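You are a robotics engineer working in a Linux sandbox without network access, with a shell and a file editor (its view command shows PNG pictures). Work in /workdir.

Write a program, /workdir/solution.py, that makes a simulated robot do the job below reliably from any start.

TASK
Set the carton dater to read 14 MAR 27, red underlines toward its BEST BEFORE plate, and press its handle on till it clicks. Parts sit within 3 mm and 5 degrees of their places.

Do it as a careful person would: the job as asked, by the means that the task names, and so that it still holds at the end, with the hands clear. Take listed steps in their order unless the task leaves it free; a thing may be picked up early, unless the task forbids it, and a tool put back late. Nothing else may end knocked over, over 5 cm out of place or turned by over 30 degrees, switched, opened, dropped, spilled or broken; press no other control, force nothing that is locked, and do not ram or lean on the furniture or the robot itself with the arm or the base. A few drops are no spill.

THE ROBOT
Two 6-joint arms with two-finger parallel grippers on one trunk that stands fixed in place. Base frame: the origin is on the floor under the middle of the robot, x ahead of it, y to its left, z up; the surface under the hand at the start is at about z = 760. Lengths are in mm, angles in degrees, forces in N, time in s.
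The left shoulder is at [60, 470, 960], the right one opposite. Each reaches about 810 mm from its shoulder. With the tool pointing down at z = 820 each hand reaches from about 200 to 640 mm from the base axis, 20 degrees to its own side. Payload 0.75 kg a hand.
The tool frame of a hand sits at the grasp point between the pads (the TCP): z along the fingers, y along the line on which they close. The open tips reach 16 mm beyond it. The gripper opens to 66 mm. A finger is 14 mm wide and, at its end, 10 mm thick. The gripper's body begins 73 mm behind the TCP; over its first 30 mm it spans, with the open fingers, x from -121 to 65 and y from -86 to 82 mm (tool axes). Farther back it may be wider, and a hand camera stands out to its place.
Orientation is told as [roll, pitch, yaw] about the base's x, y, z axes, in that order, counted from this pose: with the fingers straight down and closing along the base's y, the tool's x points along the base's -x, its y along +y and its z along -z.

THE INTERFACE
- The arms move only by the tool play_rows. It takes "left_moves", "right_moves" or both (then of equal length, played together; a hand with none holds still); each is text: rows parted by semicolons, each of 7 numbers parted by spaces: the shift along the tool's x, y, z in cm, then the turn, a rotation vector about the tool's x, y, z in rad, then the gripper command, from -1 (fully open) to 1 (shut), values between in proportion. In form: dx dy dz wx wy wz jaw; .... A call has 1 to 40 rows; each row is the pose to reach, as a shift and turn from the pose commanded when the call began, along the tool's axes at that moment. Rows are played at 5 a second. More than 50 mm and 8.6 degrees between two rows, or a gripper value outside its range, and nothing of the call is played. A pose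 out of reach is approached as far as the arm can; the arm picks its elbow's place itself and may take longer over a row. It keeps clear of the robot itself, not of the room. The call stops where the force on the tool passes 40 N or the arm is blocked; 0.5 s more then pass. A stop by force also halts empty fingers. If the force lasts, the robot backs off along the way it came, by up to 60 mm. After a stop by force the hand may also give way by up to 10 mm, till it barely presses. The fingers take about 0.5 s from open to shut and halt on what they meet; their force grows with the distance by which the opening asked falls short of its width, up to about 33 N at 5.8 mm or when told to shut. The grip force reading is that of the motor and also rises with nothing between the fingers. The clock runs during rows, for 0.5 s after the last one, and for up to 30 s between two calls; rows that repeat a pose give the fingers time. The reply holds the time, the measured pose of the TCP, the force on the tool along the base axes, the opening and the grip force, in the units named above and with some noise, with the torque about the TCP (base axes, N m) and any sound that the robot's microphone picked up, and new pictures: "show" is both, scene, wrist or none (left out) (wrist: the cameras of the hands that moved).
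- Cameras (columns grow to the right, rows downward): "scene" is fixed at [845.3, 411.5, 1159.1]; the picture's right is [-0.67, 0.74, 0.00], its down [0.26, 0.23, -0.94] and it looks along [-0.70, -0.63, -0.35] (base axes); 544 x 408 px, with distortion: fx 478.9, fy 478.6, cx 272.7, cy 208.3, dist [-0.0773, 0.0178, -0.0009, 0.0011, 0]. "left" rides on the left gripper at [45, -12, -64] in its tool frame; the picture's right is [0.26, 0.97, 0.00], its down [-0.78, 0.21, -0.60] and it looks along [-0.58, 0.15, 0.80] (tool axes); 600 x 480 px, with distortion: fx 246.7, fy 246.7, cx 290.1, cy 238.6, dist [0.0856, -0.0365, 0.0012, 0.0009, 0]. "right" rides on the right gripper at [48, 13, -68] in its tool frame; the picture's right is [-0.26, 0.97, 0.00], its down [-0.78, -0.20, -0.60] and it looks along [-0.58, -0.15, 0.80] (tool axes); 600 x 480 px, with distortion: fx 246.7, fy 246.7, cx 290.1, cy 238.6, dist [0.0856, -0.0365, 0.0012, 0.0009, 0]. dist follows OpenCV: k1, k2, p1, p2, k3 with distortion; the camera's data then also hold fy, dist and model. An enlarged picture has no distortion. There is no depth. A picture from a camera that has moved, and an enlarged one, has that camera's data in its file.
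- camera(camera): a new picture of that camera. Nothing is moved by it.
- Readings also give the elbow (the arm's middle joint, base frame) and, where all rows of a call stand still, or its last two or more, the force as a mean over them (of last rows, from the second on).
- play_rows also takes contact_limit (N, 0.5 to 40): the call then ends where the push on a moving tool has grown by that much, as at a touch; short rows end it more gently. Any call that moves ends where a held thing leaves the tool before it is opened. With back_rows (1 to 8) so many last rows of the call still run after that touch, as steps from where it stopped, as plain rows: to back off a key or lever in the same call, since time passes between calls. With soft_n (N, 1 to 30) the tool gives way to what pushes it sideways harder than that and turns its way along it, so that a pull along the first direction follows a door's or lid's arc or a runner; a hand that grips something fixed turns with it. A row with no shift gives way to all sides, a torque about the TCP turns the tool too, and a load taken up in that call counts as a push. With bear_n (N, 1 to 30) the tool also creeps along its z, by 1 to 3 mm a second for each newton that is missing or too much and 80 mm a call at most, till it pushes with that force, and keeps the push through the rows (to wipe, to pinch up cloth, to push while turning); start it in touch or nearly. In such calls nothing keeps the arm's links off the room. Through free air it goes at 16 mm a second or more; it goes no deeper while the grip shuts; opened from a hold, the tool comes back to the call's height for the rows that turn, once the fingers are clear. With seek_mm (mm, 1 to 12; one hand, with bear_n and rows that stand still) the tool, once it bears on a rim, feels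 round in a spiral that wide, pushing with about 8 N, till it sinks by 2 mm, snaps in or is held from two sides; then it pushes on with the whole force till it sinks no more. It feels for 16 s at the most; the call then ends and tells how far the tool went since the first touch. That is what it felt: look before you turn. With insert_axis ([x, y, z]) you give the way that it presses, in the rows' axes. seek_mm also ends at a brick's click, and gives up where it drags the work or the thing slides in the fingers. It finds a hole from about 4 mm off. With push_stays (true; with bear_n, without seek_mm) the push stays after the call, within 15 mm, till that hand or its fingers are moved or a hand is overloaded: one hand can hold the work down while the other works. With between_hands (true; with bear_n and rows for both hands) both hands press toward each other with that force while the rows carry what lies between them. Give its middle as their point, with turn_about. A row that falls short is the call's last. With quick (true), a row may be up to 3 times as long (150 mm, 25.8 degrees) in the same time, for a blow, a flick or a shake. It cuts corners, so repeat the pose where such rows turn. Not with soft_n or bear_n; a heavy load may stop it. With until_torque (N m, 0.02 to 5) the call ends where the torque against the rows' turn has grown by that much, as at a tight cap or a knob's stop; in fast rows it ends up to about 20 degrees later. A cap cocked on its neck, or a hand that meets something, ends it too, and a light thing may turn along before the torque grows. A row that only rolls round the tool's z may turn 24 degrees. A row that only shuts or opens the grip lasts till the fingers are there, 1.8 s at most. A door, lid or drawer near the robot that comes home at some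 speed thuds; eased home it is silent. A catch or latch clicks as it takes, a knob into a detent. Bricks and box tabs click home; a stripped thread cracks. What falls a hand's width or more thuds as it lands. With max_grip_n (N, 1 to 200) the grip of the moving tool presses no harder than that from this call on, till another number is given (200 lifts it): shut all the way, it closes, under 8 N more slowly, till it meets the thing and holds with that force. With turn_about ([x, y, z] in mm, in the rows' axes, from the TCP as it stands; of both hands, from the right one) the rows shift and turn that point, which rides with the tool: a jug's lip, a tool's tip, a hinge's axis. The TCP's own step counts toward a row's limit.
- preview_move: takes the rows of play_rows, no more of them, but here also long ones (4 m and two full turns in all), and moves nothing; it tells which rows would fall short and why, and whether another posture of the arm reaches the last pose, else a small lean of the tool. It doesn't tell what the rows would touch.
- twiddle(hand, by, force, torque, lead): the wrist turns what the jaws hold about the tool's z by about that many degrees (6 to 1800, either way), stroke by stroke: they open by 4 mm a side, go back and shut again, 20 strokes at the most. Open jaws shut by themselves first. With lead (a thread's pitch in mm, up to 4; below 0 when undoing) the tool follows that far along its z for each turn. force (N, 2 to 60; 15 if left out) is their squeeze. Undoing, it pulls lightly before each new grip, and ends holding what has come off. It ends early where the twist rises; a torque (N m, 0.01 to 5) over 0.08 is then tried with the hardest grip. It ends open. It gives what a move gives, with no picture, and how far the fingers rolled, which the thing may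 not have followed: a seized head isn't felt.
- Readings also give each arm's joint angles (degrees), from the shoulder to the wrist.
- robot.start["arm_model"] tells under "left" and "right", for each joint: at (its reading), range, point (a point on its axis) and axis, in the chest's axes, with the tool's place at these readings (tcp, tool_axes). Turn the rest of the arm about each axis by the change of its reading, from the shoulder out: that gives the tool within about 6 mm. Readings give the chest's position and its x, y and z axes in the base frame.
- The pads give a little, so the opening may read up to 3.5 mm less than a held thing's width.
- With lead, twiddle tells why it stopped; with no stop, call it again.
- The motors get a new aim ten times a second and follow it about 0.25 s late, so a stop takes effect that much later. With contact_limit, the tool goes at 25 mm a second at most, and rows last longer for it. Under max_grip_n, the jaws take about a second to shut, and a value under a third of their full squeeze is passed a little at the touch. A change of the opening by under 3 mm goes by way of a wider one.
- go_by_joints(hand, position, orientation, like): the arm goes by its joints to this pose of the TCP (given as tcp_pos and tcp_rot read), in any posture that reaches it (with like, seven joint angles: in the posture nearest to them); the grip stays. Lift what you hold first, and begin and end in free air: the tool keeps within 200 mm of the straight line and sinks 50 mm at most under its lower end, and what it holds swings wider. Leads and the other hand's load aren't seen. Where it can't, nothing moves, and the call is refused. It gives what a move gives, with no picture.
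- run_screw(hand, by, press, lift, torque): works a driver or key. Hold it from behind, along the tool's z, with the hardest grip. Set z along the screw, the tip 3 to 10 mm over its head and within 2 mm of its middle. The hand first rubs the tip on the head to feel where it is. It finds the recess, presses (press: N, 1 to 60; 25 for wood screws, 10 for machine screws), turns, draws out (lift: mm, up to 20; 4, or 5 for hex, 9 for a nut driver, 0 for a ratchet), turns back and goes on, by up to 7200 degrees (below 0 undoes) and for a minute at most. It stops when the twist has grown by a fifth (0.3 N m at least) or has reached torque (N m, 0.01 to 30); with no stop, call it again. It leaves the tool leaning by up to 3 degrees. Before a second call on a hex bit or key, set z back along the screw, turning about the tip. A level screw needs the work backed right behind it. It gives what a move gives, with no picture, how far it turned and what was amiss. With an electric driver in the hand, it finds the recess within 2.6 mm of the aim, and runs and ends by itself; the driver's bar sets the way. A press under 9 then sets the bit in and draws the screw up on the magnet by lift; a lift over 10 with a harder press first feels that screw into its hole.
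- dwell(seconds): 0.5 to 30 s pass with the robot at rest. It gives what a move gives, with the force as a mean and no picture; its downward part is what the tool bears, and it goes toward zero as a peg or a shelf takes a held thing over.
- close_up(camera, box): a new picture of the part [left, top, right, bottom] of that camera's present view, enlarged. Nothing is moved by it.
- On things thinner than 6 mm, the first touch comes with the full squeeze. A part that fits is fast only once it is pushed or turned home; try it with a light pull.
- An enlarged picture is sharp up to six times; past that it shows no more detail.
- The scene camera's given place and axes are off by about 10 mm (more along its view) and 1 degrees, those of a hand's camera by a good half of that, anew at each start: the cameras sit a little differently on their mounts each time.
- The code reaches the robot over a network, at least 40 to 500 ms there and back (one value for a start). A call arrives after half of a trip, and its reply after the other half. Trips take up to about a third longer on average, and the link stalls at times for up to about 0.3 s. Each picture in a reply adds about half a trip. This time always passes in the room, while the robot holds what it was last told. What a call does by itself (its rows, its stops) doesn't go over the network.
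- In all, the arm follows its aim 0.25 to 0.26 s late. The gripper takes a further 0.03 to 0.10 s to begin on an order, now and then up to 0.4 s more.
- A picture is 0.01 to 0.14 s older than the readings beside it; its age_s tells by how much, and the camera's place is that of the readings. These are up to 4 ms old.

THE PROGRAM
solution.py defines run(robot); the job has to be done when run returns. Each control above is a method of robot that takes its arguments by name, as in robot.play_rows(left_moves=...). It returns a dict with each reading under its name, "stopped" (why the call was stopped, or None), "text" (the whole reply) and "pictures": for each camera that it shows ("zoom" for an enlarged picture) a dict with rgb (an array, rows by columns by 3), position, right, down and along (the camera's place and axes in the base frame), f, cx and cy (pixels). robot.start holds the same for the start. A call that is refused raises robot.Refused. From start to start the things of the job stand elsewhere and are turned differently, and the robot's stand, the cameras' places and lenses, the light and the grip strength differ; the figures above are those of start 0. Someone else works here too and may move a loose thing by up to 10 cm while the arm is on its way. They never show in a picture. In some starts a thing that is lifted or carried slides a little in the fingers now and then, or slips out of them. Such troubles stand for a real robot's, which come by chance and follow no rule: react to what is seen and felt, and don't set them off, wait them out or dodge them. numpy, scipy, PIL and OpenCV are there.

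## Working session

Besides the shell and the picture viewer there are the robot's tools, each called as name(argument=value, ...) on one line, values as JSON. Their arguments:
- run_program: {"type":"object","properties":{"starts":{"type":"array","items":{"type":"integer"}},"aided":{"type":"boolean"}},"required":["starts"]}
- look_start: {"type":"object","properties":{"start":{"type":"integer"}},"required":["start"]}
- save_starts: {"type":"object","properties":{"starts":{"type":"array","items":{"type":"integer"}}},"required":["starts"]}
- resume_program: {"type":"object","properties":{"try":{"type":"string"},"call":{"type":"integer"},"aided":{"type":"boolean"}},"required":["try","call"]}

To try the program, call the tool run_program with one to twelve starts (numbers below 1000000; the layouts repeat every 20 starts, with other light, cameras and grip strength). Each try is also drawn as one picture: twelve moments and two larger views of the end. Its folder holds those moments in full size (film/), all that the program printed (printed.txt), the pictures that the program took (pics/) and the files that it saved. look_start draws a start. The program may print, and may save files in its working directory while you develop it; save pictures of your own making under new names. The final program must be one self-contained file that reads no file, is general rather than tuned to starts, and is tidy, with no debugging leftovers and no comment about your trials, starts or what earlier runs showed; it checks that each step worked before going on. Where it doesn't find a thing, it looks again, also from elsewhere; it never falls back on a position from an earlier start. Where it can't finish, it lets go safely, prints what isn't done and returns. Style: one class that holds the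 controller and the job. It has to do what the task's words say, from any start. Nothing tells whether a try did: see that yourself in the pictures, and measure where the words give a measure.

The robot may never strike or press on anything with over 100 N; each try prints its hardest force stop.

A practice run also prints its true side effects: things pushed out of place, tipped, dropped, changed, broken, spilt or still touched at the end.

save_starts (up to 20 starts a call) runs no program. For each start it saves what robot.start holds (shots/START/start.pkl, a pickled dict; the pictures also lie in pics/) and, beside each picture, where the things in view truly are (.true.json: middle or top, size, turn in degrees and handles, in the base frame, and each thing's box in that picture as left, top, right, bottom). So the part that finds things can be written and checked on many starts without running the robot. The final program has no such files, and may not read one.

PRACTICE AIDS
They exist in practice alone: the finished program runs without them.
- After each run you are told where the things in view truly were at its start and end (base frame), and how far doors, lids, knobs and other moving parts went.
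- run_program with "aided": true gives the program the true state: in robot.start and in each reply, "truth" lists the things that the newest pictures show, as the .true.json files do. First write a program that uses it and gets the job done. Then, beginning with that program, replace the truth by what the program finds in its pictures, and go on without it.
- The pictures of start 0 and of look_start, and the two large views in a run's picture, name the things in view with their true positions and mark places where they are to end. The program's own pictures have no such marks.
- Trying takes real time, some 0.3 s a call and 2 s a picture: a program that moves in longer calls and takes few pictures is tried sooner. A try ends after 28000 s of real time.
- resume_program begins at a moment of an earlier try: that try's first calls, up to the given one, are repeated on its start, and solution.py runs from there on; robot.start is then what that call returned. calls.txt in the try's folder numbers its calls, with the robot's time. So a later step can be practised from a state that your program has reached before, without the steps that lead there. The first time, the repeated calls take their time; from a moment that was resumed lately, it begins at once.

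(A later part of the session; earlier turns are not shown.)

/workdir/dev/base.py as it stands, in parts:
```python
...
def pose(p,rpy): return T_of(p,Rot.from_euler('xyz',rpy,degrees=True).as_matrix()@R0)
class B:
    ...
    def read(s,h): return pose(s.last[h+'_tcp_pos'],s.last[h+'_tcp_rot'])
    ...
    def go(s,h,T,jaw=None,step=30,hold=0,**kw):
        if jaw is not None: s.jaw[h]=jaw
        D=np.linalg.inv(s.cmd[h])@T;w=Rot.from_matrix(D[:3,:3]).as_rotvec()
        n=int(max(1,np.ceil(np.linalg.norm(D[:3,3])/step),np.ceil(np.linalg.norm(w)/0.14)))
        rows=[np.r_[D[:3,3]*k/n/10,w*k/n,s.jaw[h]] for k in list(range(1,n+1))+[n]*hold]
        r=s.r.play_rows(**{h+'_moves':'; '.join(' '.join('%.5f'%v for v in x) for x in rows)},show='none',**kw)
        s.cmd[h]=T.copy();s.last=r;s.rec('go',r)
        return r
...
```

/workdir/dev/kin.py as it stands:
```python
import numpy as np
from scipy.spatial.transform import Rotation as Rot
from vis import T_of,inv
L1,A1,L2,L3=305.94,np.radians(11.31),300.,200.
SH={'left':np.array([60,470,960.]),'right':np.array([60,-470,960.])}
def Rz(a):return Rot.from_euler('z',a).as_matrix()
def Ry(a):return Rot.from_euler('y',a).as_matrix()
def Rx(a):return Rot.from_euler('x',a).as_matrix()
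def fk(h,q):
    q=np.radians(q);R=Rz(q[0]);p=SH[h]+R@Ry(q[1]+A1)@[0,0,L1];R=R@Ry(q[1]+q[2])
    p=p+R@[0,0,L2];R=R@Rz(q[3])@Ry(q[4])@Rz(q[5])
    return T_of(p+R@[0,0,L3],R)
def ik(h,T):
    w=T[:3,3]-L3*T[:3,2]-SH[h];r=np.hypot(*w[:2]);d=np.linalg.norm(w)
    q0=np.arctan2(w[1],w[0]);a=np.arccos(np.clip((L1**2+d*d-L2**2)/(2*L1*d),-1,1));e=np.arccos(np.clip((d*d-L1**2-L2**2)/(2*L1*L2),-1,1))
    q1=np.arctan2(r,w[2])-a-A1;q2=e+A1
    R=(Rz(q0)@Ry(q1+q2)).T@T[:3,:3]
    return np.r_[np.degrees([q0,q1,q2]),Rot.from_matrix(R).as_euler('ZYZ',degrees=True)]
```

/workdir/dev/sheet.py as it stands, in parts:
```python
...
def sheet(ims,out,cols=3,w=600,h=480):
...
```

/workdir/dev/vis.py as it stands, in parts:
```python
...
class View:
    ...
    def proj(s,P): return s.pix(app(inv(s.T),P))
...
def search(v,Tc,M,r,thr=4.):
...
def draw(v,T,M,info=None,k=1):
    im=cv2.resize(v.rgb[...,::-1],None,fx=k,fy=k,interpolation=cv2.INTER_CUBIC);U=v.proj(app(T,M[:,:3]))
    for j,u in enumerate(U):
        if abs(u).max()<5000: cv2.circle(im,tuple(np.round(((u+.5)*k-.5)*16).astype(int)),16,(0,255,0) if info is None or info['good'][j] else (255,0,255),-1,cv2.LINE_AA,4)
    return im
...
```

```bash
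cd /workdir/dev; python3 -c "import matplotlib" ; cat > plot.py <<'E'
import cv2,numpy as np
COL=[(255,0,0),(0,0,255),(0,160,0),(200,0,200),(0,160,220),(0,0,0),(200,200,0),(120,120,120)]
def plot(series,title='',w=600,h=420,lines=False,xr=None,yr=None):
    im=np.full((h,w,3),255,np.uint8);X=np.concatenate([s[0] for s in series]);Y=np.concatenate([s[1] for s in series])
    x0,x1=xr or (X.min(),X.max());y0,y1=yr or (Y.min(),Y.max())
    f=lambda x,y:(int(35+(x-x0)/(x1-x0+1e-9)*(w-45)),int(h-20-(y-y0)/(y1-y0+1e-9)*(h-40)))
    def ticks(a,b):
        s=10**np.floor(np.log10((b-a+1e-9)/4));s*=[1,2,5,10][np.searchsorted([2,4,8],(b-a)/4/s)];return np.arange(np.ceil(a/s),b/s)*s
    for x in ticks(x0,x1):cv2.line(im,f(x,y0),f(x,y1),(215,)*3);cv2.putText(im,'%g'%round(x,3),(f(x,0)[0]-10,h-5),0,.4,0)
    for y in ticks(y0,y1):cv2.line(im,f(x0,y),f(x1,y),(215,)*3);cv2.putText(im,'%g'%round(y,3),(0,f(0,y)[1]),0,.4,0)
    for k,(x,y) in enumerate(series):
        P=[f(*p) for p in zip(x,y)]
        for p in P:cv2.circle(im,p,2,COL[k%8],-1)
        if lines:cv2.polylines(im,[np.array(P)],False,COL[k%8])
    cv2.putText(im,title,(40,14),0,.5,0);return im
E
cat > t5.py <<'E'
import pickle,glob;from plot import *;from sheet import sheet
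D=[pickle.load(open(f,'rb')) for f in sorted(glob.glob('../runs/*/data.pkl'))[-3:]]
print({d[8] for x in D for d in x},[np.round([np.mean([d[6] for d in x if d[2]==k]) for k in(0,2)],2) for x in D])
L=[]
for j in range(6):
    L.append(plot([(np.array([d[4][j] for d in x if d[0]==h]),np.array([d[5][j] for d in x if d[0]==h])) for x in D for h in('left','right')],f'joint {j}'))
sheet(L,'a.png',3,600,420)
E
python3 t5.py
```

```text
{None} [array([0.95, 1.35]), array([1.12, 1.46]), array([0.86, 1.24])]Traceback (most recent call last):
  File "<string>", line 1, in <module>
    import matplotlib
ModuleNotFoundError: No module named 'matplotlib'
```

View /workdir/dev/a.png

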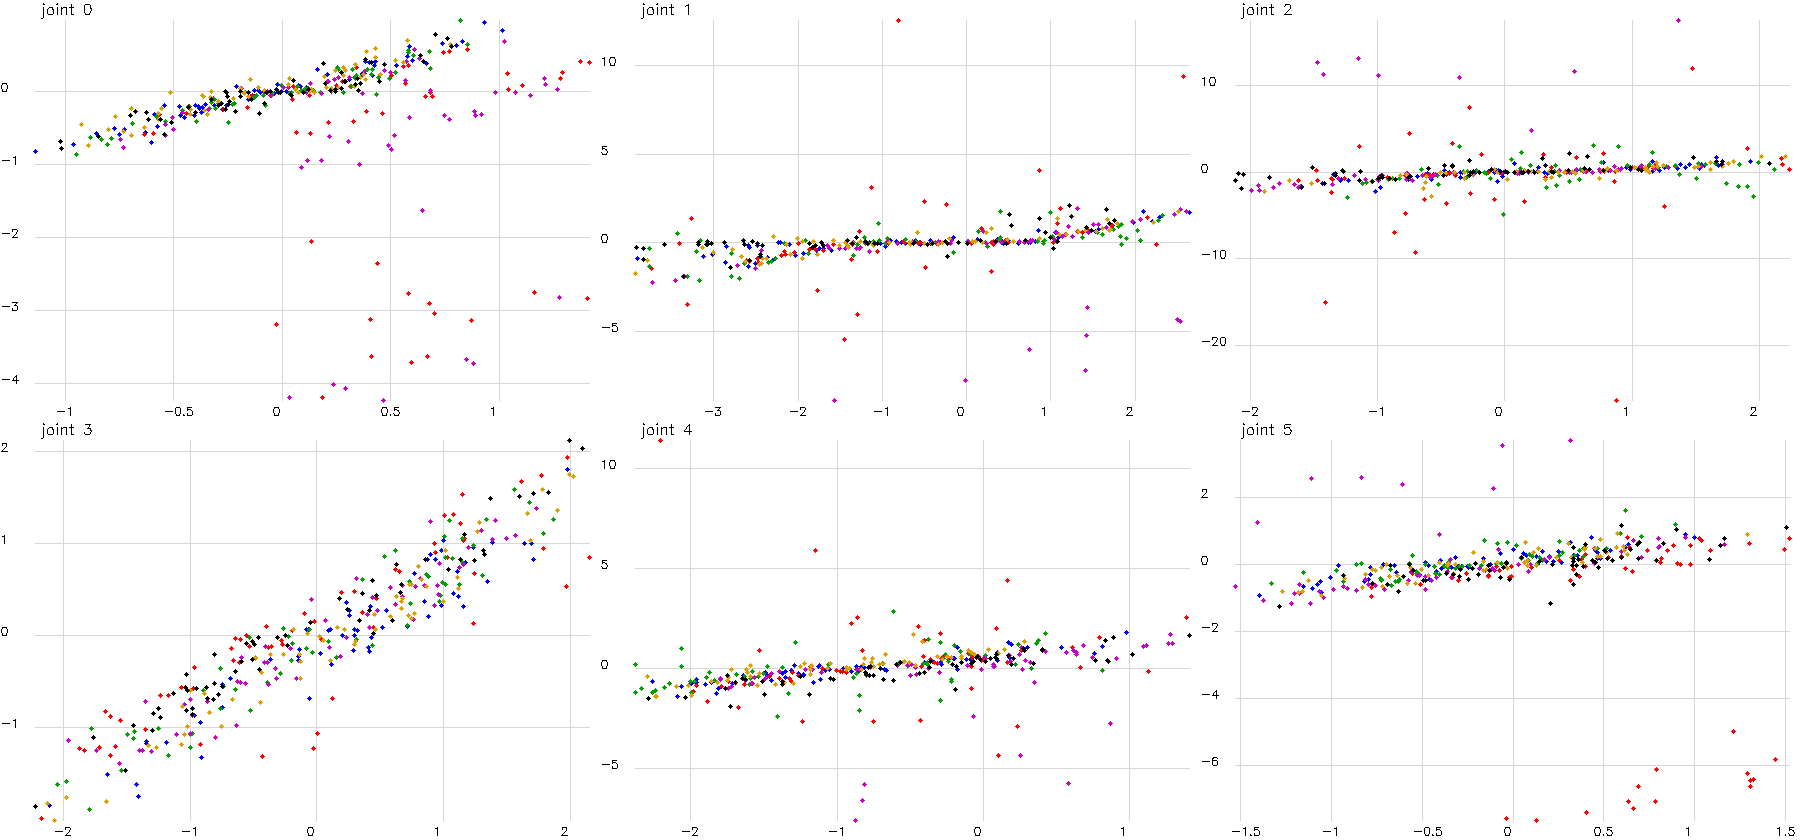

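```bash
cd /workdir/dev; cat > t5.py <<'E'
import pickle,glob;from plot import *;from sheet import sheet
np.set_printoptions(precision=2,suppress=True,linewidth=200)
D=[pickle.load(open(f,'rb')) for f in sorted(glob.glob('../runs/005*/data.pkl'))[-3:]]
L=[]
for j in range(6):
    L.append(plot([(np.array([d[4][j] for d in x if d[0]==h and d[1]==420]),np.array([d[5][j] for d in x if d[0]==h and d[1]==420])) for x in D for h in('left','right')],f'joint {j}'))
sheet(L,'a.png',3,600,420)
for d in D[2][30:42]+D[1][90:102]:print(d[0],d[3],d[4],d[5])
E
python3 t5.py
```

```text
right [61.33 55.79 35.82 -0.42 88.87 -2.76] [-0.19 -3.18 -1.27 -0.95 -0.62 -0.6 ] [ 0.   -0.11  0.06 -0.57 -0.59 -0.38]
right [61.33 55.68 35.89 -0.99 88.28 -3.14] [-0.16  1.66 -1.33 -1.02  0.85  0.33] [-0.02  1.86 -0.17 -0.6   0.39  0.49]
right [61.31 57.55 35.71 -1.59 88.67 -2.65] [ 0.7  -1.31  1.48 -0.31  0.08 -0.68] [ 0.78  0.3   1.67 -0.02  0.53 -0.03]
right [62.09 57.85 37.38 -1.61 89.2  -2.68] [-1.02 -1.83 -0.97  2.   -1.49  0.4 ] [-0.68 -0.27 -0.33  2.12 -1.31  0.57]
right [61.41 57.58 37.05  0.51 87.9  -2.11] [-0.25 -2.64 -1.34 -0.64  0.19  0.05] [-0.01  0.12 -0.33 -0.39  0.2   0.2 ]
right [61.4  57.7  36.72  0.12 88.09 -1.91] [ 0.38 -2.88  0.66 -0.99  0.89 -0.93] [ 0.44 -0.01  0.36 -0.79  1.52 -0.35]
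right [61.83 57.69 37.08 -0.67 89.61 -2.25] [-0.02 -3.92 -2.12  0.59 -0.08  0.51] [-0.01 -0.28 -0.97  0.16  0.26  0.38]
right [61.82 57.41 36.1  -0.51 89.87 -1.87] [ 0.29  0.87  0.51 -0.05 -1.73 -0.14] [ 0.14  1.39  2.11  0.14 -1.9  -0.04]
right [61.97 58.8  38.22 -0.37 87.97 -1.91] [-1.02 -2.54 -0.28 -1.51 -1.19 -0.77] [-0.78  0.04  1.3  -1.47 -1.31 -0.58]
right [61.19 58.84 39.52 -1.83 86.66 -2.5 ] [-0.43 -2.48 -0.47 -0.51  1.02  0.33] [-0.22 -0.06  0.75 -0.25  0.7   0.08]
right [60.97 58.79 40.27 -2.09 87.36 -2.42] [ 0.05  1.22 -0.41  2.1   0.09 -0.33] [ 0.15  2.1   0.61  2.02  0.49 -0.32]
right [61.12 60.88 40.88 -0.06 87.85 -2.74] [ 0.2   1.24  0.32 -1.45  0.76 -0.22] [ 0.11  1.46  0.8  -0.97  0.4  -0.13]
left [-61.3   56.54  33.93   0.1   90.15 -62.4 ] [-0.3  -2.16 -1.24  1.23 -1.47 -0.48] [-0.16 -0.02 -2.96  0.98  0.1  -0.01]
left [-61.46  56.51  30.98   1.08  90.25 -62.41] [-0.04  0.99  0.33 -0.06 -0.37  0.26] [-0.03  1.73 -1.74  0.07  1.43  0.27]
left [-61.49  58.25  29.24   1.15  91.69 -62.14] [ 0.58 -3.21 -0.52  0.86 -2.24 -0.67] [ 0.54 -0.5  -1.42  0.66 -1.13 -0.15]
left [-60.95  57.75  27.81   1.81  90.56 -62.29] [ 0.41 -1.91  0.5  -2.05  0.42  0.39] [ 0.23  0.14 -1.05 -1.61  1.75  0.22]
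left [-60.72  57.89  26.76   0.2   92.3  -62.07] [-0.31  0.01 -0.14  0.73 -0.41 -0.36] [-0.1  -0.03 -0.16  0.58  0.23  0.04]
left [-60.82  57.85  26.6    0.78  92.53 -62.02] [-0.22 -0.61  0.59  1.05 -0.2  -0.63] [-0.17  0.07 -0.83  1.25  1.15 -0.45]
left [-60.98  57.93  25.78   2.03  93.67 -62.47] [ 0.47 -0.94  0.4  -1.25 -1.87 -0.37] [ 0.38  0.22 -1.53 -1.01 -0.19 -0.06]
left [-60.61  58.15  24.24   1.02  93.48 -62.53] [-0.34 -1.05 -0.01 -1.44 -0.62 -0.32] [-0.23  1.1  -4.86 -1.04  2.83 -0.12]
left [-60.84  59.25  19.38  -0.02  96.31 -62.65] [-0.09 -1.21  1.83  1.01 -2.38  0.08] [-0.06  0.3  -1.7   1.07  0.18  0.1 ]
left [-60.9   59.55  17.68   1.05  96.49 -62.55] [ 0.03  0.14  1.37  0.88 -1.58  0.39] [-0.02  0.61 -0.23  0.64 -0.17  0.48]
left [-60.92  60.16  17.45   1.69  96.32 -62.07] [-0.79 -3.77  1.74 -0.19 -2.06  0.46] [-0.64 -0.35 -1.29 -0.08  0.07  0.46]
left [-61.56  59.81  16.16   1.61  96.39 -61.62] [-0.43  0.39  0.96 -0.74 -1.99 -0.73] [-0.2   0.18  0.8  -0.55 -1.22 -0.42]
```

View /workdir/dev/a.png

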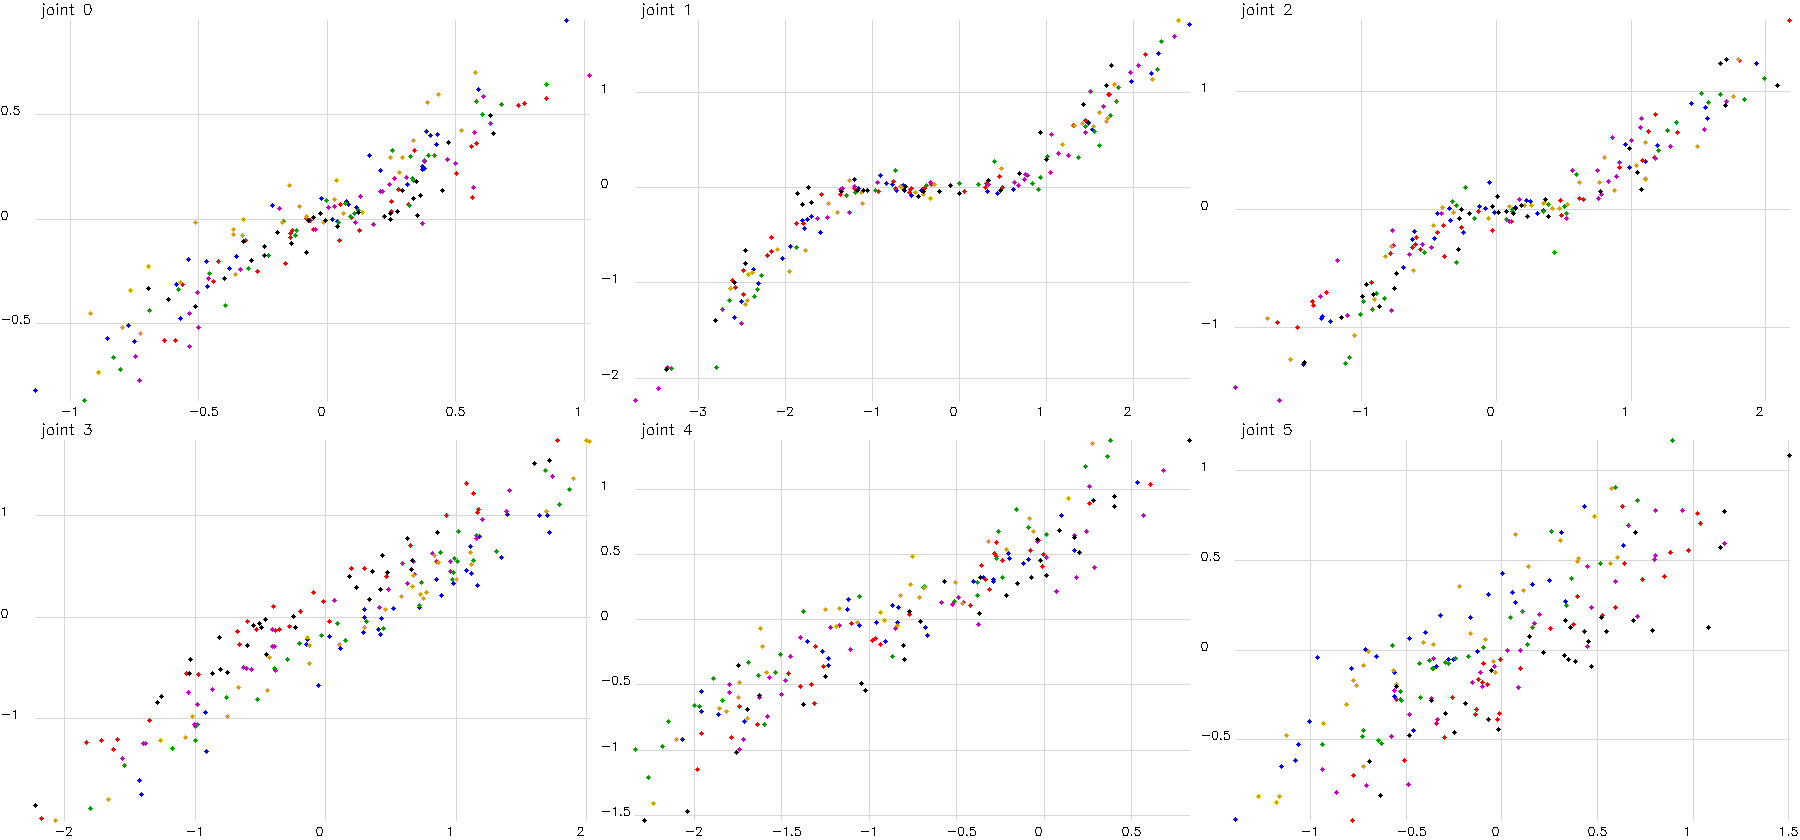

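```bash
cd /workdir/dev; cat > t6.py <<'E'
import pickle,glob,kin;from vis import *;from base import pose
from scipy.optimize import least_squares
np.set_printoptions(precision=3,suppress=True,linewidth=200)
R=[pickle.load(open(f,'rb')) for f in glob.glob('../shots/*/start.pkl')]
R+=[l[1] for l in pickle.load(open('../runs/003_start0/data.pkl','rb'))[0]]+[l[1] for l in pickle.load(open('../runs/004_start0/data.pkl','rb'))[0][::6]]
def res(x):
    kin.L1,kin.A1,kin.L2,kin.L3=x[:4];o=[]
    for r in R:
        for h in('left','right'):
            q=np.array(r[h+'_joint angles'])[[0,1,3,4,5,6]];q[0]*=-1 if h=='left' else 1
            if h=='left':q[[3,5]]*=-1
            T=kin.fk(h,q);T[2,3]+=x[4];o.append(vec(inv(pose(r[h+'_tcp_pos'],r[h+'_tcp_rot']))@T))
    return np.array(o)
x=np.array([305.94,np.radians(11.31),300,200,0]);print(res(x).std(0),res(x).mean(0))
s=least_squares(lambda x:res(x)[:,:3].ravel(),x);print(s.x,np.degrees(s.x[1]),res(s.x).std(0),res(s.x).mean(0))
for r in R[:19:4]:
    for h in('left','right'):
        P=np.array(r['arm_model'][h]['point']);print(np.linalg.norm(P[3]-P[1]),np.linalg.norm(P[5]-P[3]),np.linalg.norm(r['arm_model'][h]['tcp']-P[5]),r['arm_model'][h]['at'],kin.ik(h,pose(r[h+'_tcp_pos'],r[h+'_tcp_rot'])))
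E
python3 t6.py
```

```text
[0.291 0.421 0.307 0.048 0.051 0.056] [-0.088 -0.124  0.455 -0.003  0.044 -0.01 ]
[305.756   0.196 300.058 194.331  -5.313] 11.220325474085362 [0.273 0.243 0.286 0.048 0.051 0.056] [ 0.14  -0.037 -0.    -0.003  0.044 -0.01 ]
305.88953888618033 300.00316664995387 199.7080118573113 [31.56, 3.32, 0.0, 88.62, 0.05, 88.61, 31.46] [-31.563   3.302  89.671  -0.038  87.473 -31.46 ]
305.88378512108153 300.0375143211262 199.71106629328278 [53.38, 23.6, 0.0, 71.95, -0.11, 85.05, 53.26] [53.365 23.677 72.839 -0.14  84.004 53.279]
305.87772066628196 299.9909498634917 199.72183155579162 [60.45, 17.08, 0.01, 65.57, 0.0, 98.2, 60.38] [-60.448  16.882  66.9    -0.003  97.024 -60.446]
305.8365740064455 300.0419304030688 199.70843747823977 [50.16, 6.33, 0.0, 83.75, -0.08, 90.47, 50.03] [50.197  6.301 84.796 -0.167 89.414 50.099]
305.8942464316712 299.94582844240387 199.81423873187816 [52.07, 18.13, 0.0, 80.49, -0.04, 82.08, 51.98] [-52.063  18.342  81.219   0.055  81.158 -51.97 ]
305.8735359588992 300.0230824453345 199.71714998967914 [43.96, 20.67, 0.0, 76.71, -0.04, 83.39, 43.81] [43.963 20.83  77.494 -0.087 82.452 43.872]
305.83186557322637 299.91195374642876 199.7117172326151 [50.32, 8.42, 0.0, 74.19, -0.06, 98.03, 50.2] [-50.332   8.243  75.455   0.09   96.878 -50.22 ]
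305.8467753630893 299.94359469740306 199.71206773753056 [50.24, 6.93, 0.0, 83.37, -0.1, 90.34, 50.11] [50.248  6.925 84.418 -0.154 89.31  50.149]
305.84502611616887 299.94119423647027 199.81153620349352 [26.22, 7.0, 0.0, 81.37, -0.02, 92.28, 26.12] [-26.199   6.977  82.42    0.049  91.184 -26.097]
305.86279603770055 300.0335647890082 199.7137201095608 [61.28, 22.3, 0.0, 57.39, -0.08, 100.99, 61.27] [61.284 22.026 58.844 -0.113 99.752 61.364]
```

```bash
cd /workdir; sed -i 's/^L1,A1,L2,L3=.*/L1,A1,L2,L3=305.85,np.radians(11.227),300.,199.75/' dev/kin.py; (cat dev/base.py; sed -n '4,$p' dev/kin.py) > solution.py; cat >> solution.py <<'E'
def run(robot):
    np.set_printoptions(precision=2,suppress=True,linewidth=200)
    b=B(robot);rng=np.random.default_rng(int(abs(robot.start['left_tcp_pos'][0])*10));D=[]
    print(robot.preview_move(right_moves='0 0 1 0 0 0 -1')['text'][:300])
    print(robot.preview_move(right_moves='-60 0 1 0 0 0 -1')['text'][:600])
    def sync(h,P,rpy):
        r=robot.go_by_joints(hand=h,position=list(map(float,P)),orientation=list(map(float,rpy)));b.last=r;b.cmd[h]=pose(P,rpy);print(r['clock'],r['stopped'],r['text'].split('clock')[0],ik(h,b.cmd[h])-ik(h,b.read(h)))
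    sync('left',[330,400,1000],[0,0,0]);sync('right',[330,-400,1000],[0,0,0])
    cen=np.array([0,-.6,0,0,-.8,0])
    for h,sg in(('right',-1),('left',1)):
        for P in ([340,sg*250,870],[420,sg*140,870],[340,sg*-20,870],[340,sg*-45,870]):
            sync(h,P,[0,0,rng.uniform(-60,60)-sg*40]);qc=ik(h,b.cmd[h])
            for j in([0,3,5],[1],[2],[4]):
                for s in(1,-1,-1,1):
                    qc[j]+=s*(1.5 if j!=[1] else 3.5)
                    r=b.go(h,fk(h,qc),step=50,hold=1);q=ik(h,b.read(h))
                    D.append((h,P,j,s,q,qc-q,r[h+'_wrist_force'],r[h+'_joint angles']))
        b.go(h,pose([330,sg*400,1000],[0,0,0]))
    pickle.dump(D,open('data.pkl','wb'))
E
```

```text
(no output)
```

run_program(starts=[2,4])

```text
start 2: the program ran to its end; ended at 157 s after 142 calls; force stops 0; side effects: none; picture: runs/006_start2/film.png
truly, at the start (base frame, mm): dater frame middle [457.0, -97.0, 774.0], turned -141.0 degrees; digit seven block middle [389.0, 251.0, 781.0], turned -77.0 degrees; digit one block middle [408.0, 170.0, 781.0], turned -77.0 degrees; march block middle [449.0, 266.0, 781.0], turned -77.0 degrees; digit two block middle [459.0, 225.0, 781.0], turned -77.0 degrees; digit four block middle [478.0, 143.0, 781.0], turned -77.0 degrees; dater handle middle [425.0, -224.0, 794.0], turned 166.0 degrees; digit three block middle [418.0, 129.0, 781.0], turned -77.0 degrees; may block middle [398.0, 211.0, 781.0], turned -77.0 degrees; digit nine block middle [468.0, 184.0, 781.0], turned -77.0 degrees; type case middle [433.0, 197.0, 767.0], turned -77.0 degrees; sealed nutmeg pouch middle [625.0, -85.0, 767.0]; waybill sticker middle [625.0, -270.0, 761.0], turned -94.0 degrees; label backing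 card middle [625.0, -270.0, 760.0], turned -94.0 degrees
truly, at the end (base frame, mm): dater frame middle [457.0, -97.0, 774.0], turned -141.0 degrees; digit seven block middle [389.0, 251.0, 781.0], turned -77.0 degrees; digit one block middle [408.0, 170.0, 781.0], turned -77.0 degrees; march block middle [449.0, 266.0, 781.0], turned -77.0 degrees; digit two block middle [459.0, 225.0, 781.0], turned -77.0 degrees; digit four block middle [478.0, 143.0, 781.0], turned -77.0 degrees; dater handle middle [425.0, -224.0, 794.0], turned 166.0 degrees; may block middle [398.0, 211.0, 781.0], turned -77.0 degrees; type case middle [433.0, 197.0, 767.0], turned -77.0 degrees; digit nine block middle [468.0, 184.0, 781.0], turned -77.0 degrees; digit three block middle [418.0, 129.0, 781.0], turned -77.0 degrees; thank-you card middle [610.0, 340.0, 761.0], turned -95.0 degrees; waybill sticker middle [625.0, -270.0, 761.0], turned -94.0 degrees; label backing card middle [625.0, -270.0, 760.0], turned -94.0 degrees; teacup middle [620.0, 200.0, 791.0], turned 60.0 degrees; open mango pouch middle [660.0, 515.0, 768.0]
every row is in reach
right hand would fall short: row 1 (row 1: the arm is stretched; short by 413.0 mm and 0.0 degrees; no clear posture reaches the last pose from here)
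2.0 None  [ 0.16 -1.55  0.29  0.09 -0.26  0.03]
3.6 None  [-0.5  -1.67  0.11  0.19 -0.04 -0.54]
5.1 None  [ 0.26  0.16 -0.7   0.08 -0.03 -0.12]
23.6 None  [ 0.24 -0.2  -0.83 -0.03  0.22  0.29]
41.9 None  [ 0.23 -0.12 -1.08 -0.07  0.29  0.65]
59.7 None  [ 0.13 -0.39 -0.67  0.01 -0.01 -0.17]
81.8 None  [-0.35  0.   -0.67  0.08 -0.63  0.04]
100.0 None  [-0.12 -0.18 -0.97 -0.15  0.17  0.71]
118.0 None  [-0.04 -0.21 -1.3  -0.05  0.49 -0.15]
136.8 None  [-0.08 -0.37 -0.98 -0.13  0.31 -0.15]

start 4: the program ran to its end; ended at 148 s after 142 calls; force stops 0; side effects: none; picture: runs/006_start4/film.png
truly, at the start (base frame, mm): dater frame middle [348.0, -55.0, 774.0], turned -110.0 degrees; digit seven block middle [333.0, 201.0, 781.0], turned -71.0 degrees; digit one block middle [360.0, 121.0, 781.0], turned -71.0 degrees; march block middle [392.0, 221.0, 781.0], turned -71.0 degrees; digit two block middle [405.0, 181.0, 781.0], turned -71.0 degrees; digit four block middle [433.0, 102.0, 781.0], turned -71.0 degrees; dater handle middle [404.0, -321.0, 794.0], turned 30.0 degrees; may block middle [347.0, 161.0, 781.0], turned -71.0 degrees; digit three block middle [374.0, 82.0, 781.0], turned -71.0 degrees; digit nine block middle [419.0, 141.0, 781.0], turned -71.0 degrees; type case middle [383.0, 151.0, 767.0], turned -71.0 degrees; teacup middle [570.0, 150.0, 791.0], turned 60.0 degrees; sealed nutmeg pouch middle [575.0, -135.0, 767.0]; teacup middle [580.0, 30.0, 791.0], turned -70.0 degrees; waybill sticker middle [575.0, -320.0, 761.0], turned -94.0 degrees; label backing card middle [575.0, -320.0, 760.0], turned -94.0 degrees
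truly, at the end (base frame, mm): dater frame middle [348.0, -55.0, 774.0], turned -110.0 degrees; digit seven block middle [333.0, 201.0, 781.0], turned -71.0 degrees; digit one block middle [360.0, 121.0, 781.0], turned -71.0 degrees; march block middle [392.0, 221.0, 781.0], turned -71.0 degrees; digit two block middle [405.0, 181.0, 781.0], turned -71.0 degrees; digit four block middle [433.0, 102.0, 781.0], turned -71.0 degrees; dater handle middle [404.0, -321.0, 794.0], turned 30.0 degrees; may block middle [347.0, 161.0, 781.0], turned -71.0 degrees; type case middle [383.0, 151.0, 767.0], turned -71.0 degrees; thank-you card middle [560.0, 290.0, 761.0], turned -95.0 degrees; digit nine block middle [419.0, 141.0, 781.0], turned -71.0 degrees; waybill sticker middle [575.0, -320.0, 761.0], turned -94.0 degrees; label backing card middle [575.0, -320.0, 760.0], turned -94.0 degrees; open mango pouch middle [610.0, 465.0, 768.0]; digit three block middle [374.0, 82.0, 781.0], turned -71.0 degrees; teacup middle [570.0, 150.0, 791.0], turned 60.0 degrees
truly, parts that move: kettle switch turns from 0 (shut) to 14 (open) degrees: 0 at the start, 0 to 0 on the way, 0 at the end
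every row is in reach
right hand would fall short: row 1 (row 1: the arm is stretched; short by 436.0 mm and 0.0 degrees; no clear posture reaches the last pose from here)
1.7 None  [ 0.21 -1.76  0.27  0.07 -0.35  0.18]
3.1 None  [-0.28 -1.4   0.08  0.06 -0.04 -0.19]
4.4 None  [ 0.24  0.2  -0.98  0.03 -0.24 -0.29]
21.6 None  [ 0.21 -0.38 -0.72 -0.14  0.03 -0.23]
38.8 None  [ 0.11 -0.29 -1.2   0.14  0.49  0.06]
55.9 None  [ 0.09 -0.16 -1.51  0.15  0.68  0.14]
76.9 None  [-0.28  0.18 -0.81 -0.08 -0.26 -0.02]
94.2 None  [-0.13 -0.15 -0.95  0.11  0.41  0.2 ]
111.4 None  [-0.07 -0.35 -0.72  0.05 -0.04  0.22]
128.2 None  [-0.22 -0.18 -1.19  0.02  0.44  0.34]
```

```bash
cd /workdir/dev; head -12 ../runs/006_start2/printed.txt; cat > t5.py <<'E'
import pickle,glob,numpy as np
np.set_printoptions(precision=2,suppress=True,linewidth=200)
for f in sorted(glob.glob('../runs/006*/data.pkl')):
    D=pickle.load(open(f,'rb'))
    for k in range(0,len(D),16):
        E=np.zeros((2,6))
        for d in D[k:k+16]:
            for j in d[2]:E[int(d[3]<0),j]+=d[5][j]/2
        print(d[0][0],d[1],d[4][1:3],'cen',E.mean(0),'band',(E[0]-E[1])/2)
E
python3 t5.py
```

```text
every row is in reach
right hand would fall short: row 1 (row 1: the arm is stretched; short by 413.0 mm and 0.0 degrees; no clear posture reaches the last pose from here)
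2.0 None  [ 0.16 -1.55  0.29  0.09 -0.26  0.03]
3.6 None  [-0.5  -1.67  0.11  0.19 -0.04 -0.54]
5.1 None  [ 0.26  0.16 -0.7   0.08 -0.03 -0.12]
23.6 None  [ 0.24 -0.2  -0.83 -0.03  0.22  0.29]
41.9 None  [ 0.23 -0.12 -1.08 -0.07  0.29  0.65]
59.7 None  [ 0.13 -0.39 -0.67  0.01 -0.01 -0.17]
81.8 None  [-0.35  0.   -0.67  0.08 -0.63  0.04]
100.0 None  [-0.12 -0.18 -0.97 -0.15  0.17  0.71]
118.0 None  [-0.04 -0.21 -1.3  -0.05  0.49 -0.15]
136.8 None  [-0.08 -0.37 -0.98 -0.13  0.31 -0.15]
r [340, -250, 870] [ 10.6  115.63] cen [ 0.02 -1.02 -0.35  0.05  0.25  0.07] band [0.07 1.06 0.4  0.28 0.18 0.14]
r [420, -140, 870] [32.84 79.81] cen [-0.01 -1.53 -0.27 -0.04 -0.08 -0.01] band [0.18 1.13 0.07 0.16 0.25 0.21]
r [340, 20, 870] [50.09 48.34] cen [-0.15 -1.44 -0.97  0.03 -0.19 -0.07] band [0.13 1.61 0.47 0.21 0.4  0.24]
r [340, 45, 870] [58.9  32.79] cen [-0.03 -1.27 -1.01  0.05  0.25 -0.09] band [0.11 1.52 0.24 0.2  0.21 0.14]
l [340, 250, 870] [ 10.59 115.5 ] cen [-0.09 -0.88 -0.53 -0.05  0.08 -0.16] band [0.2  1.01 0.52 0.11 0.25 0.34]
l [420, 140, 870] [32.6  79.98] cen [ 0.05 -1.38 -0.35  0.01 -0.08  0.04] band [0.13 1.3  0.41 0.19 0.15 0.11]
l [340, -20, 870] [50.61 48.05] cen [-0.03 -1.91  0.1   0.08 -0.09  0.07] band [0.08 1.13 0.24 0.21 0.14 0.13]
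l [340, -45, 870] [58.89 31.55] cen [ 0.04 -1.41 -0.66 -0.04 -0.06 -0.01] band [0.11 1.73 0.08 0.22 0.13 0.14]
r [340, -250, 870] [ 10.7  115.38] cen [-0.04 -1.02 -0.29 -0.04  0.04 -0.  ] band [0.17 0.86 0.37 0.05 0.1  0.26]
r [420, -140, 870] [32.74 79.9 ] cen [ 0.06 -1.36 -0.13  0.04 -0.09  0.06] band [0.12 1.04 0.34 0.18 0.37 0.08]
r [340, 20, 870] [50.63 48.17] cen [ 0.04 -1.58  0.32  0.05 -0.31  0.03] band [0.1  1.23 0.16 0.18 0.48 0.25]
r [340, 45, 870] [60.13 31.59] cen [-0.06 -2.76 -0.17  0.08  0.08 -0.13] band [ 0.14  1.23 -0.21  0.18  0.09  0.17]
l [340, 250, 870] [ 10.61 115.54] cen [ 0.07 -0.95 -0.2   0.03  0.18  0.07] band [0.16 1.01 0.25 0.14 0.36 0.12]
l [420, 140, 870] [32.6  80.14] cen [-0.13 -1.43 -0.66  0.01  0.08 -0.17] band [0.1  1.34 0.4  0.12 0.39 0.13]
l [340, -20, 870] [50.39 48.11] cen [ 0.05 -1.86 -0.49 -0.11 -0.16  0.07] band [0.1  1.55 0.28 0.13 0.05 0.23]
l [340, -45, 870] [58.63 32.39] cen [ 0.05 -2.03 -1.58 -0.06  0.55 -0.02] band [ 0.05  1.4  -0.33  0.2   0.19  0.07]
```

```bash
cd /workdir/dev; cat > t7.py <<'E'
import pickle;from vis import *;from base import pose
from scipy.optimize import least_squares
from skim import *
E
cat > t7.py <<'E'
import pickle;from vis import *;from base import pose
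from scipy.optimize import least_squares
np.set_printoptions(precision=2,suppress=True,linewidth=200)
log,pics=pickle.load(open('../runs/004_start0/data.pkl','rb'))
L=[];obs=[]
for p in pics[:4]:
    v=View(p[3]);Ttc=inv(pose(p[4]['right_tcp_pos'],p[4]['right_tcp_rot']))@v.T;w=p[4]['right_grip_width'];print(w,Ttc[:3,3],Ttc[:3,:3].T.ravel())
    g=cv2.resize(v.im.mean(2),None,fx=4,fy=4,interpolation=cv2.INTER_CUBIC);m=cv2.morphologyEx((g<120).astype(np.uint8),cv2.MORPH_OPEN,np.ones((3,3)))
    m[1290:]=0;m[:600]=0
    row=[]
    for c in cv2.findContours(m,0,1)[0]:
        if cv2.contourArea(c)>20000:
            a=(cv2.approxPolyDP(c,2.5,True)[:,0]+.5)/4-.5;print(a[a[:,1]<322].round(1).tolist())
im=pics[3][3]['rgb'][150:330,180:480,::-1];cv2.imwrite('a.png',cv2.resize((255*(im/255.)**.5).astype(np.uint8),None,fx=4,fy=4,interpolation=cv2.INTER_CUBIC))
E
python3 t7.py
```

```text
65.9 [ 47.9   12.38 -68.4 ] [-0.26  0.97  0.   -0.78 -0.21 -0.6  -0.58 -0.15  0.8 ]
[[599.4, 161.1], [557.1, 160.1], [492.6, 157.1], [485.1, 159.9], [486.4, 211.6], [500.9, 235.1], [500.9, 237.4], [465.9, 242.4], [462.1, 244.4], [445.1, 246.1], [425.6, 249.6], [422.9, 251.1], [418.1, 251.1], [365.6, 259.6], [356.9, 259.9], [348.9, 257.9], [338.1, 260.9], [331.4, 264.1], [331.1, 270.9], [337.4, 269.1], [353.1, 261.9], [355.1, 262.1], [358.4, 265.6], [362.1, 265.9], [375.4, 262.9], [426.4, 255.9], [504.4, 242.1], [510.9, 251.4], [553.9, 321.9], [599.4, 321.9]]
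[[-0.4, 149.6], [-0.4, 321.9], [1.9, 321.9], [4.1, 320.1], [5.6, 320.6], [3.9, 321.9], [148.4, 321.9], [153.1, 292.6], [132.4, 251.9], [130.9, 251.4], [125.4, 252.9], [94.1, 271.1], [90.1, 272.1], [68.1, 225.4], [64.1, 218.9], [62.9, 214.1], [32.6, 150.1]]
53.0 [ 47.9   12.38 -68.4 ] [-0.26  0.97  0.   -0.78 -0.21 -0.6  -0.58 -0.15  0.8 ]
[[331.1, 265.6], [331.1, 271.4], [332.4, 271.4], [353.6, 261.9], [358.6, 266.1], [363.4, 266.1], [377.6, 262.9], [419.6, 257.4], [464.9, 249.4], [469.9, 256.1], [491.1, 294.6], [491.1, 296.1], [489.9, 296.9], [478.6, 298.4], [478.6, 305.9], [482.9, 308.6], [490.6, 307.9], [496.4, 304.6], [506.1, 321.9], [599.4, 321.9], [599.4, 178.1], [456.9, 167.1], [447.4, 169.1], [446.6, 171.1], [450.1, 219.6], [462.1, 242.1], [462.4, 244.9], [450.1, 246.1], [430.1, 249.4], [422.9, 251.6], [414.6, 252.1], [360.9, 260.6], [357.6, 260.6], [349.1, 258.1], [337.9, 261.4]]
[[-0.4, 149.6], [-0.4, 293.9], [6.4, 295.4], [6.6, 296.1], [4.4, 297.6], [4.6, 298.9], [7.6, 296.1], [9.1, 296.1], [10.9, 298.6], [15.4, 297.1], [16.9, 299.1], [18.4, 299.1], [19.1, 297.4], [16.6, 297.9], [17.9, 295.9], [20.6, 297.4], [20.6, 301.1], [18.1, 306.1], [21.6, 308.4], [20.4, 309.9], [21.9, 310.6], [21.1, 312.4], [23.4, 312.9], [23.1, 316.1], [20.9, 316.4], [22.4, 321.4], [25.9, 320.9], [31.6, 317.1], [34.9, 316.1], [34.6, 317.1], [26.9, 321.9], [178.4, 321.9], [183.1, 285.6], [163.4, 243.4], [158.4, 244.1], [97.1, 280.9], [94.4, 281.4], [69.9, 229.1], [63.9, 218.9], [62.9, 214.1], [32.4, 149.9]]
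39.7 [ 47.9   12.58 -68.4 ] [-0.26  0.97  0.   -0.78 -0.21 -0.6  -0.58 -0.15  0.8 ]
[[331.1, 265.9], [331.1, 271.1], [333.1, 271.4], [353.6, 262.1], [358.4, 266.1], [362.6, 266.4], [378.6, 262.9], [404.4, 259.9], [426.6, 255.9], [429.9, 260.1], [447.1, 295.1], [447.9, 298.1], [446.1, 300.9], [449.4, 301.4], [451.1, 303.4], [451.1, 304.9], [447.1, 308.4], [447.1, 312.6], [448.6, 314.6], [451.1, 315.6], [456.4, 315.1], [459.1, 320.1], [458.6, 321.6], [457.1, 321.9], [599.4, 321.9], [599.4, 197.1], [430.6, 178.1], [415.4, 177.1], [409.1, 179.6], [415.1, 229.4], [423.4, 246.1], [425.1, 251.6], [414.6, 252.1], [399.4, 255.1], [389.4, 255.9], [384.9, 257.4], [371.9, 258.4], [364.6, 260.4], [358.1, 260.6], [351.9, 258.4], [348.6, 258.4], [337.4, 261.6]]
[[-0.4, 149.6], [-0.4, 298.1], [0.6, 298.4], [-0.4, 300.1], [-0.4, 305.6], [0.6, 306.4], [-0.4, 307.6], [-0.4, 321.9], [9.9, 321.9], [9.9, 320.9], [10.4, 321.9], [12.4, 321.9], [12.1, 320.6], [13.4, 320.4], [13.4, 319.4], [11.9, 318.9], [12.1, 320.4], [10.6, 320.9], [10.4, 319.1], [8.9, 318.4], [9.6, 317.1], [8.9, 314.9], [12.6, 314.9], [12.9, 316.1], [15.4, 317.6], [16.4, 316.6], [14.6, 316.6], [14.4, 315.6], [17.1, 313.1], [18.4, 314.6], [17.4, 315.4], [17.9, 317.4], [15.9, 318.9], [13.9, 318.6], [17.1, 320.6], [16.1, 321.6], [14.4, 320.6], [13.9, 321.9], [209.9, 321.9], [213.6, 277.9], [195.6, 235.4], [187.4, 237.1], [101.4, 291.9], [99.6, 291.9], [68.6, 226.4], [64.1, 218.6], [63.6, 215.6], [32.4, 149.6]]
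26.1 [ 47.8   12.48 -68.41] [-0.26  0.97  0.   -0.78 -0.21 -0.6  -0.58 -0.15  0.8 ]
[[331.4, 265.9], [331.4, 271.4], [332.1, 271.6], [354.1, 262.1], [358.4, 266.1], [360.4, 266.4], [387.1, 262.1], [412.9, 321.9], [599.4, 321.9], [599.4, 222.6], [377.1, 187.1], [370.1, 189.1], [369.6, 190.6], [377.4, 236.6], [385.4, 257.6], [369.4, 259.1], [364.1, 260.6], [357.4, 260.6], [351.9, 258.6], [348.4, 258.6], [337.4, 261.9]]
[[-0.4, 149.6], [-0.4, 279.6], [1.9, 280.6], [1.4, 282.1], [-0.4, 281.1], [-0.4, 282.4], [3.1, 282.4], [4.9, 279.9], [6.9, 279.9], [6.9, 281.1], [10.4, 281.4], [13.1, 278.9], [15.6, 279.9], [12.9, 281.9], [15.1, 281.6], [16.1, 282.6], [17.4, 281.9], [16.4, 279.4], [17.4, 277.9], [18.1, 280.1], [21.9, 284.1], [23.4, 284.4], [23.4, 283.1], [21.1, 282.6], [20.6, 281.1], [22.6, 281.1], [22.6, 279.6], [23.9, 279.1], [26.4, 281.9], [25.9, 283.9], [28.1, 283.9], [29.6, 285.6], [28.6, 286.9], [28.9, 287.9], [30.4, 287.9], [29.4, 290.4], [31.1, 290.6], [31.1, 291.9], [29.6, 292.1], [29.9, 293.9], [31.1, 294.1], [30.4, 296.4], [32.6, 297.1], [32.1, 298.1], [29.9, 298.1], [29.9, 299.1], [32.4, 299.9], [33.4, 303.4], [31.6, 303.1], [30.4, 300.6], [29.1, 300.9], [29.6, 302.6], [31.4, 303.1], [30.4, 306.9], [29.1, 307.1], [31.1, 309.9], [31.1, 312.9], [27.9, 314.1], [27.9, 312.6], [27.1, 312.6], [27.1, 314.6], [28.6, 315.9], [29.4, 318.6], [27.9, 318.6], [28.6, 319.6], [27.9, 320.6], [26.4, 320.1], [27.1, 321.4], [244.9, 321.9], [247.1, 270.1], [230.9, 226.1], [222.4, 228.4], [109.9, 304.1], [106.4, 305.6], [66.9, 222.4], [63.9, 219.1], [63.9, 216.4], [32.9, 150.1]]
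```

View /workdir/dev/a.png

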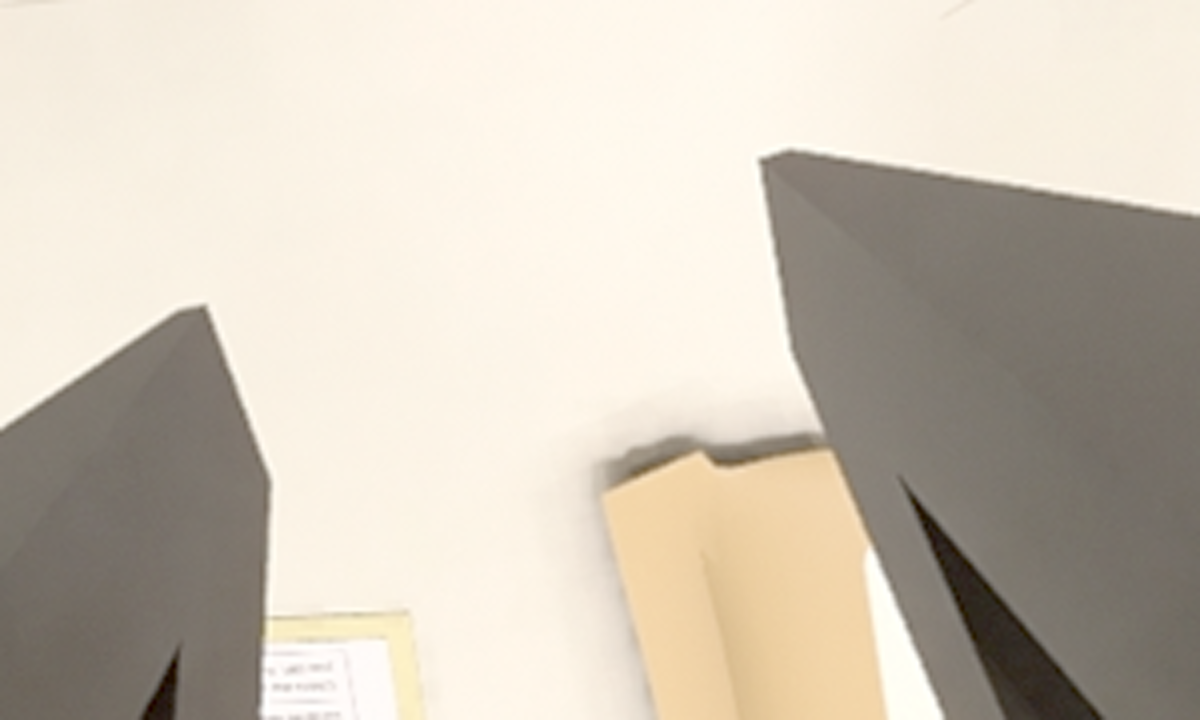

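```bash
cd /workdir/dev; cat > t7.py <<'E'
import pickle;from vis import *;from base import pose;from sheet import sheet
from scipy.optimize import least_squares
np.set_printoptions(precision=2,suppress=True,linewidth=200)
log,pics=pickle.load(open('../runs/004_start0/data.pkl','rb'))
V=[]
for p in pics[:4]:
    v=View(p[3]);v.T=inv(pose(p[4]['right_tcp_pos'],p[4]['right_tcp_rot']))@v.T;V.append(v)
W=[66,52.8,39.6,26.4]
def tri(U,s):
    r=least_squares(lambda x:np.ravel([v.proj(x+[0,s*w/2,0])-u for v,w,u in zip(V,W,U)]),np.array([0,0,16.]));print(r.x,abs(r.fun).max());return r.x
tri([(485.1,159.9),(447,169.5),(409.1,179.6),(369.7,189.5)],1);tri([(486.4,211.6),(450.1,219.6),(415.1,229.4),(377.4,236.6)],1)
tri([(132.4,251.9),(163.4,243.4),(195.6,235.4),(230.9,226.1)],-1);tri([(153.1,292.6),(183.1,285.6),(213.6,277.9),(247.1,270.1)],-1)
def model(x,w):
    a,t,k1,k2,k3,k4=x[3:9];M=[]
    for s in(1,-1):
        y=s*w/2
        M+=[seg((-a,y,16),(a,y,16),(0,-s,1),LUM,.5,.8)[:14],seg((-a,y,16),(-a-k1*20,y+s*k4*20,-4),(0,-s,0),LUM,1)[:19],seg((a,y+s*t,16),(a+k2*20,y+s*(t+k3*20),-4),(1,0,1),LUM,1)[:19]]
    M=np.vstack(M);M[:,:3]+=x[:3];return M
x=np.array([0,0,0,4.5,1.5,.15,.15,.3,0])
import sys
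A=tri([(485.1,159.9),(447,169.5),(409.1,179.6),(369.7,189.5)],1);C=tri([(486.4,211.6),(450.1,219.6),(415.1,229.4),(377.4,236.6)],1)
x[:3]=(A+C)/2-[0,0,16];x[3]=(A[0]-C[0])/2
for r in(14,10,6,4,2,2):
    S=[search(v,inv(v.T),model(x,w),r,15) for v,w in zip(V,W)]
    def res(x):
        o=[]
        for v,w,(u,n,d,ok,ins) in zip(V,W,S):
            m=model(x,w);m=m[:len(u)];o.append((((v.proj(m[:,:3])-u[:len(m)])*n[:len(m)]).sum(1)-d[:len(m)])*ok[:len(m)])
        return np.r_[np.concatenate(o),(x[5]-x[6])*100]
    s=least_squares(res,x,loss='cauchy',f_scale=r/4);x=s.x;print(x,np.median(abs(s.fun)))
sheet([draw(v,np.eye(4),model(x,w),None,1) for v,w in zip(V,W)],'a.png',2)
E
sed -i 's/seg((-a,y,16),(a,y,16),(0,-s,1),LUM,.5,.8)\[:14\]/seg((-a,y,16),(a,y,16),(0,-s,1),LUM,2*a\/14.5,.8)/; s/,LUM,1)\[:19\]/,LUM,1.)[:19]/g' t7.py; python3 t7.py
```

```text
[ 9.61  5.54 16.76] 1.6411808281749245
[-0.27  5.52 16.75] 1.8930669179113124
[ 9.77  5.93 14.7 ] 0.7803104439261688
[ 0.25  6.1  14.43] 0.5205833342544679
[ 9.61  5.54 16.76] 1.6411808281749245
[-0.27  5.52 16.75] 1.8930669179113124
[3.86 5.64 0.22 4.55 3.64 0.26 0.24 0.34 0.06] 1.200844081088004
[3.83 5.62 0.19 4.45 5.19 0.32 0.22 0.38 0.08] 1.0030990088049978
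[ 3.96  5.63 -0.02  4.58  4.35  0.33  0.19  0.47  0.09] 0.6828087091370094
[ 4.05  5.63 -0.18  4.68  3.82  0.33  0.18  0.5   0.09] 0.5380571909749854
[ 4.09  5.63 -0.31  4.73  3.58  0.33  0.18  0.51  0.09] 0.20814847244930385
[ 4.1   5.63 -0.31  4.73  3.55  0.33  0.18  0.52  0.09] 0.19879308029774012
```

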